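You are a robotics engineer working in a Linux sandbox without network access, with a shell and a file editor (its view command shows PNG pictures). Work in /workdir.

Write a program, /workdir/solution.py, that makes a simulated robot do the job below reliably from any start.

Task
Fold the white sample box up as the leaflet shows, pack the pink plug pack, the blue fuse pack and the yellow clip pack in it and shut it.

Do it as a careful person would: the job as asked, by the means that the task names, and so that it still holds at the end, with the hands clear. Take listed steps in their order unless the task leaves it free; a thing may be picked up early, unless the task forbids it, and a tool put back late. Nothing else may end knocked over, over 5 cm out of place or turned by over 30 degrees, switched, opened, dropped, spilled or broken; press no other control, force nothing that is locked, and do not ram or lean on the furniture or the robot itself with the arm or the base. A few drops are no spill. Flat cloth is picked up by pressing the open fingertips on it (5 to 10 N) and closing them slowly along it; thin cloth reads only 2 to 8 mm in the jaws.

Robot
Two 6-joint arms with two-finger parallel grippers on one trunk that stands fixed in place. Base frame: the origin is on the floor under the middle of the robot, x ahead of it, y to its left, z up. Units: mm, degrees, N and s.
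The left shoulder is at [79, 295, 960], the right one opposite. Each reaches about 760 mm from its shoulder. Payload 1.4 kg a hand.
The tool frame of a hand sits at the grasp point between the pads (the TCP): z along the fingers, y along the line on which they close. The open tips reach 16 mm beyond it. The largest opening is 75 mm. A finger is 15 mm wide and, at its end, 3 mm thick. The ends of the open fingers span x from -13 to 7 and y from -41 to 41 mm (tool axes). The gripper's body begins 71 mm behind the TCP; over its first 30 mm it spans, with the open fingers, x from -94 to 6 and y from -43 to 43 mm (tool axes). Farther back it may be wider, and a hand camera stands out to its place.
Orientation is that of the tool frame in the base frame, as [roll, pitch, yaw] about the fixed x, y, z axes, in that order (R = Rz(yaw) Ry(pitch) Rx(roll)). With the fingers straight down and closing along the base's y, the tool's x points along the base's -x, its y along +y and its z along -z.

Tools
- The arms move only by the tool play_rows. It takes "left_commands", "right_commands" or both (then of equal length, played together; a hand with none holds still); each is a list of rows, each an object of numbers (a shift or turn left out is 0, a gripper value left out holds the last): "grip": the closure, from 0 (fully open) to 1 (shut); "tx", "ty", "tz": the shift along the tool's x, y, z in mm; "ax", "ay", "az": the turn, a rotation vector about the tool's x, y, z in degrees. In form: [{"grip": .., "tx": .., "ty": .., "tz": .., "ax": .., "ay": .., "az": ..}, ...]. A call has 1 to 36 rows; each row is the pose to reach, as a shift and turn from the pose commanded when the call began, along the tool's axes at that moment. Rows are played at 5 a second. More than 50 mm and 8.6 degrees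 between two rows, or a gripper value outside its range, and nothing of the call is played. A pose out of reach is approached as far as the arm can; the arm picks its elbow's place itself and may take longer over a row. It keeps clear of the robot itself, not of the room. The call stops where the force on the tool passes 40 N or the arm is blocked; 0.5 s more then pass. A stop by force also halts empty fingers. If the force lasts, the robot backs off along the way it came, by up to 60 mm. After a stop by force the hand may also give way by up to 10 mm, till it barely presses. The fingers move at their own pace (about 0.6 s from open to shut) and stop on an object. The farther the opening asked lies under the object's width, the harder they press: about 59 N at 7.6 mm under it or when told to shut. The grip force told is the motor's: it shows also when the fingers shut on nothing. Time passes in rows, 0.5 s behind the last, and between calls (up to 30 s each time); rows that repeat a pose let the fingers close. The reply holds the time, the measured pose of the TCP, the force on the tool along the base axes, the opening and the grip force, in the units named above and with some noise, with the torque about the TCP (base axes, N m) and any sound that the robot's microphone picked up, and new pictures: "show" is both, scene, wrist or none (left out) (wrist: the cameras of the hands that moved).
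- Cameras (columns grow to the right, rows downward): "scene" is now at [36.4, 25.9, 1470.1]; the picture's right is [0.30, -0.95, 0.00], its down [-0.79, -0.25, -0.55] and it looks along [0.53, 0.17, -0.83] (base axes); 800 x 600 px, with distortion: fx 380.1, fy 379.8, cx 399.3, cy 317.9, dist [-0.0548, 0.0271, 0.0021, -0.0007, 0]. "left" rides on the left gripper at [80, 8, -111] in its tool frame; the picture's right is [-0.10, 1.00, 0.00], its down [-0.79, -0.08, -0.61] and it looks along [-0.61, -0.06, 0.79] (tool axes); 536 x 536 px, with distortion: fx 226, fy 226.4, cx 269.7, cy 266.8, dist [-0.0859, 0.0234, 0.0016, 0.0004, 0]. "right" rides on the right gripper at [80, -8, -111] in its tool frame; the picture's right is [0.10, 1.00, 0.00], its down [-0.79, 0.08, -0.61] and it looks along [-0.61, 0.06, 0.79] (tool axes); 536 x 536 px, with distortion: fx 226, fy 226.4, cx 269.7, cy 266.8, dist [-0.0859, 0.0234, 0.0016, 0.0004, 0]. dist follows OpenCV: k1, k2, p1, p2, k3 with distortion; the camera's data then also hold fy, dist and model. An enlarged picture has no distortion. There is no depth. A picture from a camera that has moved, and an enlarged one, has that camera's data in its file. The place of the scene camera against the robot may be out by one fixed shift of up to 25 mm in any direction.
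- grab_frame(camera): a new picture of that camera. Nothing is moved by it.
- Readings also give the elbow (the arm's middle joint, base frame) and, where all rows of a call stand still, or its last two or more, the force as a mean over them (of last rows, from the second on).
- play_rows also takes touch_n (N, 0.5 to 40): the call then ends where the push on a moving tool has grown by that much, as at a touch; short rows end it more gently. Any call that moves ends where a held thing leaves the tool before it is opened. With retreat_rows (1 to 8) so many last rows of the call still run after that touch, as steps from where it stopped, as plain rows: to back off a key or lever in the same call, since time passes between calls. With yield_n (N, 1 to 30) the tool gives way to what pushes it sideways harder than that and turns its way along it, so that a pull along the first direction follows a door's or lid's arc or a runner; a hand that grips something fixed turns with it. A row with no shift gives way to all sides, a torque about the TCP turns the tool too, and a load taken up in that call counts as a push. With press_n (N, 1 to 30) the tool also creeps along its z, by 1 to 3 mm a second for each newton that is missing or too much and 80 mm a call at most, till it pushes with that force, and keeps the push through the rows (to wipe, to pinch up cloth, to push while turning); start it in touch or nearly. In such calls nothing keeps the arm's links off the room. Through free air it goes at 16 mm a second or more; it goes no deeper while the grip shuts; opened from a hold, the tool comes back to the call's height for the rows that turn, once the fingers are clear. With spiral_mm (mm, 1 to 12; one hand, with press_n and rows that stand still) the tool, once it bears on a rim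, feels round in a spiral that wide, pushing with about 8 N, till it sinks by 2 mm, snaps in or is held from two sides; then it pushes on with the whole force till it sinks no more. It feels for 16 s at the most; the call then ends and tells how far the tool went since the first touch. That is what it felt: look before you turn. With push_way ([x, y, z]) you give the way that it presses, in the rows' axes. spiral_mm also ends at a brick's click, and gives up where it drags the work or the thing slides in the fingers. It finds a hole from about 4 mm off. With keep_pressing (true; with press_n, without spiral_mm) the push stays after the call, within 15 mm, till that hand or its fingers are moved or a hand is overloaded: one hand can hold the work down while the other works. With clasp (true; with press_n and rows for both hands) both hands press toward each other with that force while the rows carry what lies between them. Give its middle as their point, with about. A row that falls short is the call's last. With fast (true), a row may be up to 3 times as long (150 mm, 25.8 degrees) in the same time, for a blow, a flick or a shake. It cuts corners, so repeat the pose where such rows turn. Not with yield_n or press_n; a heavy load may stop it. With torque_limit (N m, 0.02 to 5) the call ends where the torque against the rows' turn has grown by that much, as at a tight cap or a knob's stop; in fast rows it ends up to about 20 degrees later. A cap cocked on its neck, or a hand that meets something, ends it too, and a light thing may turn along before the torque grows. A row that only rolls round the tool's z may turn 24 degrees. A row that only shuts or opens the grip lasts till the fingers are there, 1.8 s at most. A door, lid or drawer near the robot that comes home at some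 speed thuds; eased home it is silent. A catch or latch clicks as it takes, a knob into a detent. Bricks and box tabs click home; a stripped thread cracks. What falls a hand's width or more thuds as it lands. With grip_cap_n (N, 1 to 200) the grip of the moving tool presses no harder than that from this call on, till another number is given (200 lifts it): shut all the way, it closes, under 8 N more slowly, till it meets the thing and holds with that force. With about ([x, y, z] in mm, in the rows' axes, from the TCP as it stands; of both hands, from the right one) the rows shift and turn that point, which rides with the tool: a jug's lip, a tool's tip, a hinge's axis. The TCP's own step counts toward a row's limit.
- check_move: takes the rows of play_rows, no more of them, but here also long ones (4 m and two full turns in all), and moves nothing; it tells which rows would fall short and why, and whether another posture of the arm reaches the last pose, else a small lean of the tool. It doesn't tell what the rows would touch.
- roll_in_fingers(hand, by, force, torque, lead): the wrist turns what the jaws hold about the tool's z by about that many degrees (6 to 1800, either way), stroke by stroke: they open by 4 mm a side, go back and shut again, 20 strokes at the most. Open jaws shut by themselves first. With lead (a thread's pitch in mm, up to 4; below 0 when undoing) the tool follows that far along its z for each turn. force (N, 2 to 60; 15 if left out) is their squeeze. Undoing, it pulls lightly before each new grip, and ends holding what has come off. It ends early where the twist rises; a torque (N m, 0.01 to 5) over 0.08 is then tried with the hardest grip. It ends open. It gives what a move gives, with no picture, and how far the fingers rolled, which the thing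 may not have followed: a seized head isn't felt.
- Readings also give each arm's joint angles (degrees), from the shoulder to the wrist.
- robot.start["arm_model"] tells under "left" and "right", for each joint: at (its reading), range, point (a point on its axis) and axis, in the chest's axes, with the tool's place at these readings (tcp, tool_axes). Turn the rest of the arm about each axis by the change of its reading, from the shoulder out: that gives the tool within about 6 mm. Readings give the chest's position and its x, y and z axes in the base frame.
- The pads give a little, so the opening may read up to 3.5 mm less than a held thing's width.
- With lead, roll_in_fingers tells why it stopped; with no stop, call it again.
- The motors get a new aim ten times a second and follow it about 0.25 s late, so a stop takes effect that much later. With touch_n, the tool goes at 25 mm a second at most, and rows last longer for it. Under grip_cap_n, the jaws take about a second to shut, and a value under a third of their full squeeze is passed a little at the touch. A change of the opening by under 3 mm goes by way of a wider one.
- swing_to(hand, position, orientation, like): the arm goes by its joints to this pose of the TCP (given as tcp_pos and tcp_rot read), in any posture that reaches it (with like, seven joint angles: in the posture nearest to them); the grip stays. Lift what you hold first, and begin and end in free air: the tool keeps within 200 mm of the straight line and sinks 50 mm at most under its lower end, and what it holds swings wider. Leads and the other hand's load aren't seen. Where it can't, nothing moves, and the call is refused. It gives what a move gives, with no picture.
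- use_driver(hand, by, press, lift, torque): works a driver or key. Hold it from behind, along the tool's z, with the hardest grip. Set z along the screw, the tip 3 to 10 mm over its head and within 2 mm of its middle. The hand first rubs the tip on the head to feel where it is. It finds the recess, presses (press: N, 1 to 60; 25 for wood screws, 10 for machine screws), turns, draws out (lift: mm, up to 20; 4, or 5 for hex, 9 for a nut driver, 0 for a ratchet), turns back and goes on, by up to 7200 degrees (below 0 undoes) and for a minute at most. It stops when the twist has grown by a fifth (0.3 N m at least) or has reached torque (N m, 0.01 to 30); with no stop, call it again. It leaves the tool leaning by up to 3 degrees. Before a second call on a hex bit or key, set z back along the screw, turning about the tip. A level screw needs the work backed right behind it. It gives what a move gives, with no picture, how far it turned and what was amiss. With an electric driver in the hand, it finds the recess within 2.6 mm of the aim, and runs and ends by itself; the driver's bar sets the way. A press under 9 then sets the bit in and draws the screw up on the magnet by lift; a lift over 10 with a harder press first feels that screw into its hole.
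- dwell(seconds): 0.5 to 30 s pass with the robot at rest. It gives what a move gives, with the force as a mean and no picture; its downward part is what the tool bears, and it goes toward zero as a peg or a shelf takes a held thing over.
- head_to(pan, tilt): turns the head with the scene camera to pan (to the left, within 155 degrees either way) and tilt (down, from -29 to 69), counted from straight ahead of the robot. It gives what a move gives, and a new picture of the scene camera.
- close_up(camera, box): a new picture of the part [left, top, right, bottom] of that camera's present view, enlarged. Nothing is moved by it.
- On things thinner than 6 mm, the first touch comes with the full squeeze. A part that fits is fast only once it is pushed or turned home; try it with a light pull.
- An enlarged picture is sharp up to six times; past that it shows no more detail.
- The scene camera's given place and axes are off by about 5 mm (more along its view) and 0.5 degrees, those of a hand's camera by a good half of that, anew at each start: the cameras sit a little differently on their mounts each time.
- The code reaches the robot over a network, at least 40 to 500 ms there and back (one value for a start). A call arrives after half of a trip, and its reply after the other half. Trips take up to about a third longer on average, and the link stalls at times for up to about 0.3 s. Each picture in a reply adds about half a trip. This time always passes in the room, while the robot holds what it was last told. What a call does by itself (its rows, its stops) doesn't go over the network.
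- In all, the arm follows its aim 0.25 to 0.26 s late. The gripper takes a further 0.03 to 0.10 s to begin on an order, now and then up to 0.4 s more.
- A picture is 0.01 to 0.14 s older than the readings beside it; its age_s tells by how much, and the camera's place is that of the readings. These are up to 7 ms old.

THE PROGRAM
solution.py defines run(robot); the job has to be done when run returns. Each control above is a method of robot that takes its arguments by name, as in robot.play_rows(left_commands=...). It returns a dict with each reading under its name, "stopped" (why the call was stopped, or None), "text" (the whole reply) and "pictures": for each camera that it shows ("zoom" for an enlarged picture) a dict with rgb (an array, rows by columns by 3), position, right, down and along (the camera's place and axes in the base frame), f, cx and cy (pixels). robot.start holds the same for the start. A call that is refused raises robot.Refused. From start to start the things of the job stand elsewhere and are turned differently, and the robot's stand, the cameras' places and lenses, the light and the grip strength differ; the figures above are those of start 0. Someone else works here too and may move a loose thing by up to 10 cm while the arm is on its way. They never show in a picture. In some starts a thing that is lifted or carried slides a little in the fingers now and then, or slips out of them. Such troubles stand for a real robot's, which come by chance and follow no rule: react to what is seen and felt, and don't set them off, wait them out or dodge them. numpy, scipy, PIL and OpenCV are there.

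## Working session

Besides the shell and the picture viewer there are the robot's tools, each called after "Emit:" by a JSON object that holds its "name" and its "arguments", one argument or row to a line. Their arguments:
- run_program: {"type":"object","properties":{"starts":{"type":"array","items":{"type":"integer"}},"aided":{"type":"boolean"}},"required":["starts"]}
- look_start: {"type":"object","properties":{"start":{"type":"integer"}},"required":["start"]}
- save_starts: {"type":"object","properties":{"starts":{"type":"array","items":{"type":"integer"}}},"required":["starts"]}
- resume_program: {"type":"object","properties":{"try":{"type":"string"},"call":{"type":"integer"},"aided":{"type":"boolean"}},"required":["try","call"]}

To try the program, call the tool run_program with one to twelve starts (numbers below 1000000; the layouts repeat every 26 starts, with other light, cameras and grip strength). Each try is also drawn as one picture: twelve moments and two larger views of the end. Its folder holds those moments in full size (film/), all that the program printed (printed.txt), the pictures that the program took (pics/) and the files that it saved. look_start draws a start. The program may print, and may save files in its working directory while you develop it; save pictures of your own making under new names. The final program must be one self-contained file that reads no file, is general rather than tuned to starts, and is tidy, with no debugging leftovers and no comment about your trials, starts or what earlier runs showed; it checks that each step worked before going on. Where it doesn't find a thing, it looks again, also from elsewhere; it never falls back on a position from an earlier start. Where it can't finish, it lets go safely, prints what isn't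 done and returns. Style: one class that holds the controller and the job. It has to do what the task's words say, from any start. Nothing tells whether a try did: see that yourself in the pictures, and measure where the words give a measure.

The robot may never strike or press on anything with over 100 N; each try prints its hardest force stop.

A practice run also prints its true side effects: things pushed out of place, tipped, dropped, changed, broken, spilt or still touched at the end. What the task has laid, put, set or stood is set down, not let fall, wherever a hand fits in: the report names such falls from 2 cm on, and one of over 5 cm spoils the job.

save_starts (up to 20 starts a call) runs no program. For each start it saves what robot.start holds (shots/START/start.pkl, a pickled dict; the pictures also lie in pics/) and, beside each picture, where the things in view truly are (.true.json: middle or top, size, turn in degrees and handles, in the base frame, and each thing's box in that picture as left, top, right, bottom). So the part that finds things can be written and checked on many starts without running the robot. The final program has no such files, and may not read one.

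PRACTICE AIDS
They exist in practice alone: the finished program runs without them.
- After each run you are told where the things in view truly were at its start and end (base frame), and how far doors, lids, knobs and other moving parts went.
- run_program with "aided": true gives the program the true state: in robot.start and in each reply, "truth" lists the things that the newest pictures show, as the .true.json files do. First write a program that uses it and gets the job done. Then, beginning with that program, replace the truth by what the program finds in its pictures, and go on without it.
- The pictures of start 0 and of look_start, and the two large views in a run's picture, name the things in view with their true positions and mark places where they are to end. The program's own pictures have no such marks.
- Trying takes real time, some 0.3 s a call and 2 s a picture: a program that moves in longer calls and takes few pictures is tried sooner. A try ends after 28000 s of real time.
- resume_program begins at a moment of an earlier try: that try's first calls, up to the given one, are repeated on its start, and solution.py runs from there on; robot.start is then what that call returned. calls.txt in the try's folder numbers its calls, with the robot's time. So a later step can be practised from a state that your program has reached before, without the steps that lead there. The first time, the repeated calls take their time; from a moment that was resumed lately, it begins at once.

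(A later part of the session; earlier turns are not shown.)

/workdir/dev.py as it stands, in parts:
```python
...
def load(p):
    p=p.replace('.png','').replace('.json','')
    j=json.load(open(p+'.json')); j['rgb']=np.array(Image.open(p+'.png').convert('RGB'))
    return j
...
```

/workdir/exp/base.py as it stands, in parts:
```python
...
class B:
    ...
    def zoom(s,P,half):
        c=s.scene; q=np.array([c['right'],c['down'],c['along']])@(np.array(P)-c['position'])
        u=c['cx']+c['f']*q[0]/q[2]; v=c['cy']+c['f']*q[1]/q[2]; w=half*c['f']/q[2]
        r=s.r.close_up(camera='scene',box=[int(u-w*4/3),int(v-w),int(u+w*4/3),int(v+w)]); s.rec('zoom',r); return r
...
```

View /workdir/pics/m.jpg

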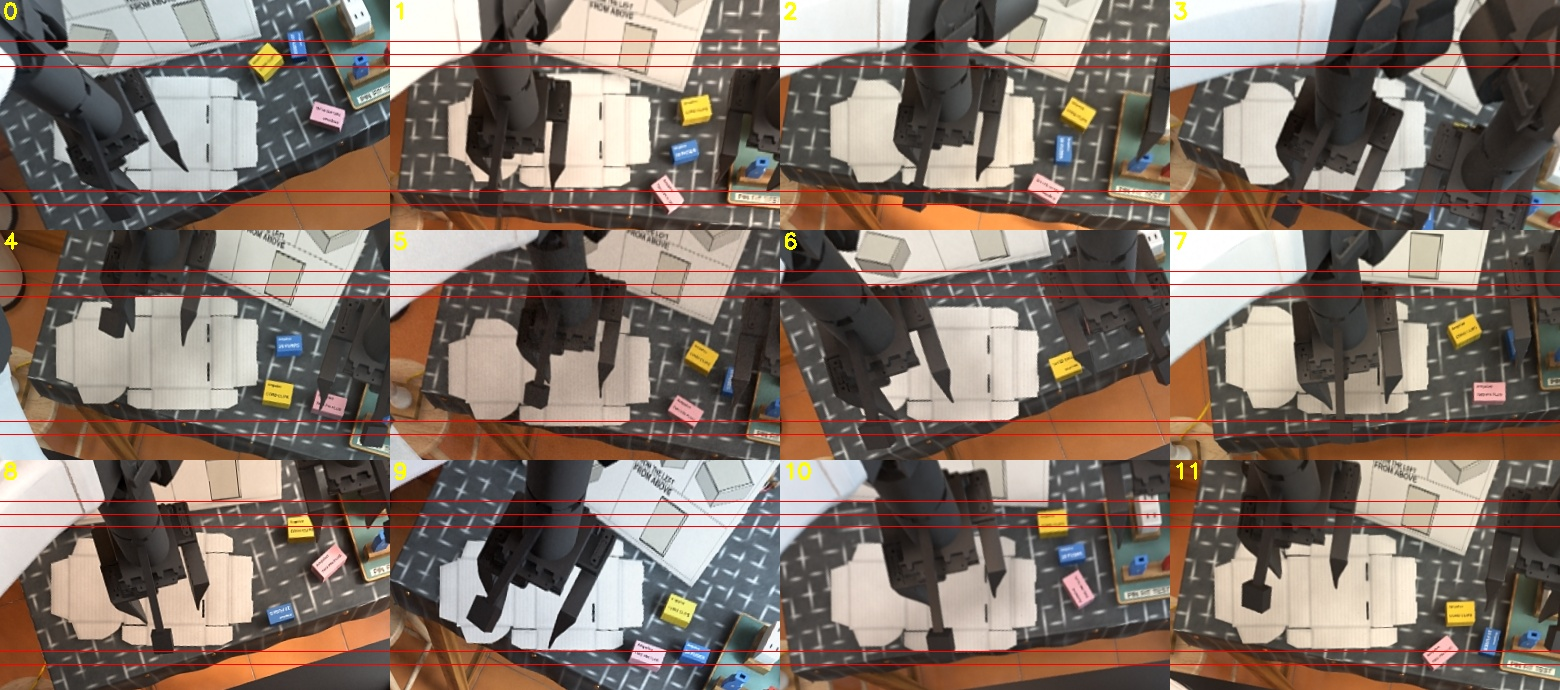

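```bash
cd /workdir
python3 - <<'E'
import glob,pickle,json
for f in sorted(glob.glob('runs/*/look_*.pkl')):
    d=pickle.load(open(f,'rb')); print(f[5:8],f[-7:-4],d['hand'][0],end='; ')
print(); 
for f in sorted(glob.glob('runs/0[3-6]*/snap*.jpg'))[-60:]: print(f[5:8],f.split('/')[-1][5:-4],end='; ')
print(open(sorted(glob.glob('runs/069*/pics/*zoom.json'))[-1]).read()[:700])
E
```

```text
037 050 l; 037 060 l; 037 072 l; 038 084 r; 038 094 r; 038 104 r; 038 114 r; 038 124 r; 038 134 r; 039 080 l; 041 088 l; 041 094 l; 041 100 l; 041 106 l; 041 112 l; 042 092 l; 042 098 l; 042 104 l; 042 110 l; 042 118 l; 043 092 l; 043 102 l; 043 112 l; 043 122 l; 043 130 l; 043 140 l; 043 146 l; 043 152 l; 043 158 l; 045 092 l; 045 100 l; 045 108 l; 045 118 l; 045 128 l; 047 087 l; 047 092 l; 047 097 l; 047 102 l; 047 107 l; 047 112 l; 047 124 l; 047 137 l; 047 150 r; 047 163 r; 047 176 r; 049 087 l; 049 093 l; 049 098 l; 049 107 l; 049 117 l; 049 127 l; 049 137 r; 049 140 r; 050 147 r; 050 155 l; 050 161 r; 050 166 r; 059 325 s; 060 331 l; 060 337 l; 060 343 l; 060 348 l; 060 357 l; 060 363 l; 060 368 l; 060 373 l; 060 378 l; 060 387 l; 060 393 l; 060 398 l; 060 407 l; 061 428 r; 065 505 r; 068 546 r; 
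030 136_flat; 050 168_a; 051 179_a; 051 200_b; 051 204_c; 052 211_b; 053 240_b; 054 271_b; 059 327_a; 060 411_a; 061 478_a; 061 496_b; 063 483_a; 063 507_b; 063 522_c; 064 479_a; 064 493_b; 064 500_c; 065 538_b; 065 545_c; 066 540_b; 066 549_c; 067 542_b; 067 551_c; 068 583_a; 068 612_c; 069 612_c; {"position": [37.4, 11.6, 1467.8], "right": [0.1384, -0.9904, 0.0], "down": [-0.839, -0.1172, -0.5313], "along": [0.5262, 0.0735, -0.8472], "f": 2479.9, "cx": 323.7, "cy": 204.6, "age_s": 0.02}
```

```bash
cd /workdir && wc -l src/*.py && cat src/00_head.py src/10_arm.py
```

```text
  146 src/00_head.py
  138 src/10_arm.py
  111 src/15_room.py
  207 src/20_see.py
   72 src/30_hold.py
   39 src/35_shift.py
  111 src/40_fold.py
   55 src/45_ears.py
   43 src/50_front.py
  101 src/90_dev.py
 1023 total
"""Fold the white sample box, pack the three packs in it and shut it.

Frames: "base" is the robot's; "table" lies in the table top where the flat blank was first seen; "box" rides
on the underside of the box's floor, with y toward the lid and z up. Units are mm, degrees and N.
"""
from itertools import product

import cv2
import numpy as np
from numpy.linalg import inv, norm
from scipy.ndimage import map_coordinates
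from scipy.optimize import least_squares
from scipy.spatial.transform import Rotation

HANDS = ("left", "right")

# The arm's links, and its joints' ranges from the shoulder to the wrist.
SHOULDER_OUT, UPPER_ARM, FOREARM, ELBOW_BEND, WRIST_LINK = 20.0, 264.0, 252.2, 13.76, 74.0
WRIST_TO_TCP = np.array([44.0, 0.0, 166.3])
JOINT_LOW = np.array([-140.0, -88.0, 26.0, -88.0, -88.0, -118.0])
JOINT_HIGH = np.array([140.0, 118.0, 175.0, 88.0, 88.0, 118.0])
JOINT_STIFFNESS = np.array([70.0, 70.0, 45.0, 12.5, 10.5, 10.5])  # N m / rad
JOINT_LAG = np.array([0.16, 0.32, 0.28, 0.24, 0.3, 0.27])  # by which friction keeps a joint short of its aim
MOST_GIVE = 102.0  # a call that ends with the hand much farther than this from its aim counts as blocked
PASSING_GIVE = 160.0
MOST_ROWS = 36
DOWN = np.diag([-1.0, 1.0, -1.0])
TRUNK_FRONT, TRUNK_TOP = 168.0, 875.0
FULL_OPENING = 75.0
TIP = 16.0  # how far the fingertips reach beyond the TCP

# The blank: each panel's parent, a point on its crease, the crease's axis, and its outline when flat.
CARD = 3.0
CREASE_MOMENT = 1.55  # N mm that bend one mm of crease
PANELS = {
    "floor": (None, (0, 0), (1, 0), [(-71.5, -61.5), (71.5, -61.5), (71.5, 61.5), (-71.5, 61.5)]),
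    "front": ("floor", (0, -61.5), (-1, 0), [(-72.8, -61.5), (-72.8, -104.6), (72.8, -104.6), (72.8, -61.5)]),
    "rim": ("front", (0, -104.6), (-1, 0), [(-68.7, -104.6), (-68.7, -111.3), (68.7, -111.3), (68.7, -104.6)]),
    "inner": ("rim", (0, -111.3), (-1, 0),
              [(-68.7, -111.3), (-66, -151.1), (-56.7, -151.1), (-54.7, -154), (-23.7, -154), (-21.7, -151.1),
               (21.7, -151.1), (23.7, -154), (54.7, -154), (56.7, -151.1), (66, -151.1), (68.7, -111.3)]),
    "back": ("floor", (0, 61.5), (1, 0), [(71.5, 61.5), (71.5, 104.7), (-71.5, 104.7), (-71.5, 61.5)]),
    "lid": ("back", (0, 104.7), (1, 0), [(67, 104.7), (67, 217.6), (-67, 217.6), (-67, 104.7)]),
    "flap": ("lid", (0, 217.6), (1, 0), [(62.3, 217.6), (50.7, 252), (-50.7, 252), (-62.3, 217.6)]),
}
for _side, _s in (("far", 1), ("near", -1)):
    for _name, _parent, _point, _axis, _outline in (
            ("side", "floor", (71.5, 0), (0, -1), [(71.5, -58.2), (114.5, -58.2), (114.5, 58.2), (71.5, 58.2)]),
            ("front ear", _side + " side", (94, -58.2), (-1, 0),
             [(75.6, -58.2), (75.6, -113), (103, -113), (112.6, -93), (112.6, -58.2)]),
            ("back ear", _side + " side", (94, 58.2), (1, 0),
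             [(112.6, 58.2), (112.6, 88), (103, 108.4), (75.6, 108.4), (75.6, 58.2)]),
            ("wing", "lid", (67, 161), (0, -1),
             [(67, 111), (74, 112.7), (80, 116.8), (87, 123.7), (94, 134.7), (102, 149), (102, 197.2), (67, 210.2)])):
        PANELS[_side + " " + _name] = (_parent, (_s * _point[0], _point[1]), (_axis[0], _s * _axis[1]),
                                       [(_s * x, y) for x, y in _outline][::_s])
SLOTS = [[(x, -56.5), (x, -52), (x + 37, -52), (x + 37, -56.5)] for x in (-57.5, 20.5)]

# Pinching a panel: its width and the places along its crease that suit; the forces down, inward and of the grip.
PINCHES = {"near side": (43, (0, 22, -22, 45, -45)), "far side": (43, (0, 22, -22, 45, -45)),
           "near wing": (35, (-10, 3, -27)), "far wing": (35, (10, -3, 27)),
           "flap": (34.4, (0, 20, -20, 38, -38)), "rim": (46.5, (0,))}
PINCH_PUSH, PINCH_PULL, PINCH_GRIP = 22.0, 10.0, 15.0
TILTS = (0, 15, -15, 30, -30)
EAR_SWEEP = 142.0


class Stuck(Exception):
    """A step that could not be done."""


def other(hand):
    return HANDS[hand == "left"]


def turn(axis, angles):
    """The rotation about x, y or z by an angle, or by each of many."""
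    k, angles = "xyz".index(axis), np.radians(angles)
    i, j = (k + 1) % 3, (k + 2) % 3
    matrix = np.zeros(np.shape(angles) + (3, 3))
    matrix[..., k, k], matrix[..., i, i], matrix[..., j, j] = 1.0, np.cos(angles), np.cos(angles)
    matrix[..., j, i], matrix[..., i, j] = np.sin(angles), -np.sin(angles)
    return matrix


def pose(position=(0, 0, 0), rotation=np.eye(3)):
    position, rotation = np.asarray(position, float), np.asarray(rotation, float)
    matrix = np.zeros(np.broadcast_shapes(position.shape[:-1], rotation.shape[:-2]) + (4, 4))
    matrix[..., :3, :3], matrix[..., :3, 3], matrix[..., 3, 3] = rotation, position, 1.0
    return matrix


def from_step(step):
    """The pose of a shift and a rotation vector."""
    step = np.array(step, float)
    return pose(step[..., :3], Rotation.from_rotvec(step[..., 3:], degrees=True).as_matrix())


def to_step(matrix):
    return np.concatenate([matrix[..., :3, 3], Rotation.from_matrix(matrix[..., :3, :3]).as_rotvec(degrees=True)], -1)


def placed(points, rotation, point_in_tool):
    """The tool poses that bring a point of the tool to given points."""
    return pose(np.asarray(points, float) - (rotation @ np.asarray(point_in_tool, float)[..., None])[..., 0], rotation)


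def apply(matrix, points):
    return np.asarray(points, float) @ matrix[:3, :3].T + matrix[:3, 3]


def unit(vectors):
    vectors = np.asarray(vectors, float)
    return vectors / np.maximum(norm(vectors, axis=-1, keepdims=True), 1e-9)


PARKED = {"left": pose([230, 430, 1000], DOWN), "right": pose([230, -430, 1000], DOWN)}


class BoxJob:
    """The controller and the job."""

    def __init__(self, robot):
        self.robot = robot
        self.reading = robot.start
        chest = np.array(robot.start["chest position"])
        self.shoulder = {h: chest + [*robot.start["arm_model"][h]["point"][0][:2], 0.0] for h in HANDS}
        self.command = {h: self.read_pose(h) for h in HANDS}
        self.aimed = {h: self.inverse(h, self.command[h]) for h in HANDS}
        self.lead = {h: np.zeros(6) for h in HANDS}
        self.sag = {h: np.zeros(6) for h in HANDS}
        self.opening = {h: FULL_OPENING for h in HANDS}
        self.holder = None
        self.unsure = set()
        self.joint_error = {h: np.zeros(6) for h in HANDS}
        self.arm_base = {h: pose() for h in HANDS}
        self.mount = {h: inv(self.read_pose(h)) @ self.camera_pose(robot.start["pictures"][h]) for h in HANDS}
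        self.mount_error = {h: np.zeros(6) for h in HANDS}
        self.sightings = {h: [] for h in HANDS}
        self.tip_rays = {}
        self.scene = robot.start["pictures"]["scene"]
        self.scene_base = pose()
        self.table = pose()
        self.box = pose()
        self.angle = dict.fromkeys(PANELS, 0.0)

    # ---------------------------------------------------------------- the arms

    def read_pose(self, hand):
        roll, pitch, yaw = self.reading[hand + "_tcp_rot"]
        return pose(self.reading[hand + "_tcp_pos"], turn("z", yaw) @ turn("y", pitch) @ turn("x", roll))

    def forward(self, hand, joints):
        """The tool's pose in the base frame at these joint angles."""
        q = np.radians(joints)
        upper, fore, wrist = q[..., 1], q[..., 1] + q[..., 2] - np.radians(ELBOW_BEND), q[..., 1:4].sum(-1)
        out = SHOULDER_OUT + UPPER_ARM * np.sin(upper) + FOREARM * np.sin(fore) + WRIST_LINK * np.sin(wrist)
        up = UPPER_ARM * np.cos(upper) + FOREARM * np.cos(fore) + WRIST_LINK * np.cos(wrist)
        rotation = (turn("z", joints[..., 0]) @ turn("y", np.degrees(wrist)) @ turn("x", joints[..., 4])
                    @ turn("z", joints[..., 5]))
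        centre = self.shoulder[hand] + np.stack([out * np.cos(q[..., 0]), out * np.sin(q[..., 0]), up], -1)
        return pose(centre + rotation @ WRIST_TO_TCP, rotation)

    def inverse(self, hand, poses):
        """The joint angles for poses in the base frame; out of reach, the elbow leaves its range."""
        x, z = poses[..., :3, 0], poses[..., :3, 2]
        centre = poses[..., :3, 3] - poses[..., :3, :3] @ WRIST_TO_TCP - self.shoulder[hand]
        swing = np.arctan2(centre[..., 1], centre[..., 0])
        radial = np.stack([np.cos(swing), np.sin(swing), 0 * swing], -1)
        across = np.cross([0, 0, 1], radial)
        wrist = np.arctan2((z * radial).sum(-1), z[..., 2]) % (2 * np.pi)
        lean = -np.arcsin(np.clip((z * across).sum(-1), -1, 1))
        unrolled = unit(np.cross(across, z))
        roll = np.arctan2((np.cross(unrolled, x) * z).sum(-1), (unrolled * x).sum(-1))
        out = (centre * radial).sum(-1) - SHOULDER_OUT - WRIST_LINK * np.sin(wrist)
        up = centre[..., 2] - WRIST_LINK * np.cos(wrist)
        bend = np.arccos(np.clip((out ** 2 + up ** 2 - UPPER_ARM ** 2 - FOREARM ** 2) / (2 * UPPER_ARM * FOREARM), -1, 1))
        upper = np.arctan2(out, up) - np.arctan2(FOREARM * np.sin(bend), UPPER_ARM + FOREARM * np.cos(bend))
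        elbow = bend + np.radians(ELBOW_BEND)
        return np.degrees(np.stack([swing, upper, elbow, wrist - upper - elbow, lean, roll], -1))

    def true_pose(self, hand, read):
        """Where the tool truly is in the table frame when the motors read this pose."""
        return self.arm_base[hand] @ self.forward(hand, self.inverse(hand, read) + self.joint_error[hand])

    def joints_for(self, hand, poses):
        return self.inverse(hand, inv(self.arm_base[hand]) @ poses) - self.joint_error[hand]

    def joint_room(self, hand, poses):
        """How many degrees the tightest joint has left at poses in the table frame."""
        joints = self.joints_for(hand, poses)
        return np.minimum(joints - JOINT_LOW, JOINT_HIGH - joints).min(-1)

    def where(self, hand):
        return self.true_pose(hand, self.read_pose(hand))

    def aim(self, hand):
        return self.arm_base[hand] @ self.forward(hand, self.aimed[hand] + self.joint_error[hand])

    def force(self, hand):
        """The force on the tool along the box's axes."""
        force = self.reading.get(hand + "_mean force") or self.reading[hand + "_wrist_force"]
        return (self.table @ self.box)[:3, :3].T @ force

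    def pushing(self, hand, tools, forces, point_in_tool=(0, 0, TIP), most=MOST_GIVE):
        """The poses to ask for so that the soft arm stays at poses and pushes with forces, both in the box frame."""
        frame = inv(self.box) @ self.arm_base[hand]
        joints = self.inverse(hand, inv(frame) @ tools)
        nudged = frame @ self.forward(hand, joints[..., None, :] + np.vstack([np.zeros(6), np.eye(6)]) * 0.01)
        tips = nudged[..., :3, 3] + (nudged[..., :3, :3] * np.asarray(point_in_tool)[..., None, None, :]).sum(-1)
        levers = (tips[..., 1:, :] - tips[..., :1, :]) / 1000 / np.radians(0.01)
        turns = (levers * np.asarray(forces, float)[..., None, :]).sum(-1) / JOINT_STIFFNESS
        give = 950 * norm((levers * turns[..., None]).sum(-2), axis=-1, keepdims=True)
        return frame @ self.forward(hand, joints + np.degrees(turns) / np.maximum(give / most, 1))

    @staticmethod
    def spread(start, poses, step, angle=7.0):
        """Poses along straight lines through the given ones, at most a row apart."""
        rows = []
        for goal in poses:
            whole = to_step(inv(start) @ goal)
            count = max(1, int(np.ceil(max(norm(whole[:3]) / step, norm(whole[3:]) / angle) - 0.05)))
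            rows += list(start @ from_step(np.outer(np.arange(1, count + 1) / count, whole)))
            start = goal
        return rows

    def rows_for(self, hand, tools, step, openings):
        """The motor poses and grips of the rows that lead through poses in the box frame.

        The motors are asked for a little more than the aim, against sag and friction; the last aim and lead are
        returned too.
        """
        rows, grips, last, aimed, lead = [self.command[hand]], [], self.aim(hand), self.aimed[hand], self.lead[hand]
        for tool, width in zip(self.box @ np.array(tools), np.broadcast_to(openings, len(tools))):
            for joints in self.joints_for(hand, np.array(self.spread(last, [tool], step))):
                change = np.clip(joints, JOINT_LOW + 0.5, JOINT_HIGH - 0.5) - aimed
                aimed = aimed + change
                lead = lead + (JOINT_LAG * np.sign(change) - self.sag[hand] - lead) * (1 - np.exp(-abs(change)))
                rows += self.spread(rows[-1], [self.forward(hand, aimed + lead)], 47.0, 8.1)
            grips, last = grips + [1 - float(width) / FULL_OPENING] * (len(rows) - 1 - len(grips)), tool
        return rows[1:], grips, aimed, lead

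    def move(self, hand, tools, step=30.0, opening=None, rest=0, **options):
        """Lead a hand through poses in the box frame, with one opening or one for each; False if it was stopped."""
        rows, grips, aimed, lead = self.rows_for(hand, list(tools) or [inv(self.box) @ self.aim(hand)], step,
                                                 self.opening[hand] if opening is None else opening)
        rows, grips = np.array(rows + rows[-1:] * rest), grips + grips[-1:] * rest
        self.opening[hand] = (1 - grips[-1]) * FULL_OPENING
        for first in range(0, len(rows), MOST_ROWS):
            steps = to_step(inv(self.command[hand]) @ rows[first:first + MOST_ROWS]).tolist()
            commands = [dict(zip(("tx", "ty", "tz", "ax", "ay", "az"), s), grip=g) for s, g in zip(steps, grips[first:])]
            self.reading = self.robot.play_rows(**{hand + "_commands": commands}, **options)
            self.command[hand], self.aimed[hand], self.lead[hand] = rows[first:first + MOST_ROWS][-1], aimed, lead
            if self.reading["stopped"] or hand + " hand out of reach" in self.reading["text"]:
                self.commanded(hand, self.read_pose(hand))
                self.unsure.add(hand)
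            if self.reading["stopped"]:
                return False
        return True

    def commanded(self, hand, command):
        self.command[hand], self.lead[hand] = command, -self.sag[hand]
        self.aimed[hand] = self.inverse(hand, command) + self.sag[hand]

    def swing(self, hand, goal):
        """Go by the joints to a pose in the base frame."""
        angles = Rotation.from_matrix(goal[:3, :3]).as_euler("xyz", degrees=True)
        self.reading = self.robot.swing_to(hand=hand, position=goal[:3, 3].tolist(), orientation=angles.tolist())
        self.commanded(hand, self.read_pose(hand) if self.reading["stopped"] else goal)
        self.unsure.discard(hand)

    def tip(self, hand):
        """Where the middle between a hand's fingertips is in the box frame."""
        return apply(inv(self.box) @ self.where(hand), (0, 0, TIP))

    def settle(self, hand, within):
        """In free air, learn how the arm sags, and make up for what the fingertips are still off their aim."""
        for attempt in range(5):
            short = np.clip(self.aimed[hand] - self.inverse(hand, self.read_pose(hand)), -1, 1)
            self.sag[hand] = self.sag[hand] - 0.25 * short * (attempt == 0)
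            if norm(apply(inv(self.box) @ self.aim(hand), (0, 0, TIP)) - self.tip(hand)) < within:
                return
            self.lead[hand] = self.lead[hand] + 0.8 * short
            self.move(hand, [])
```

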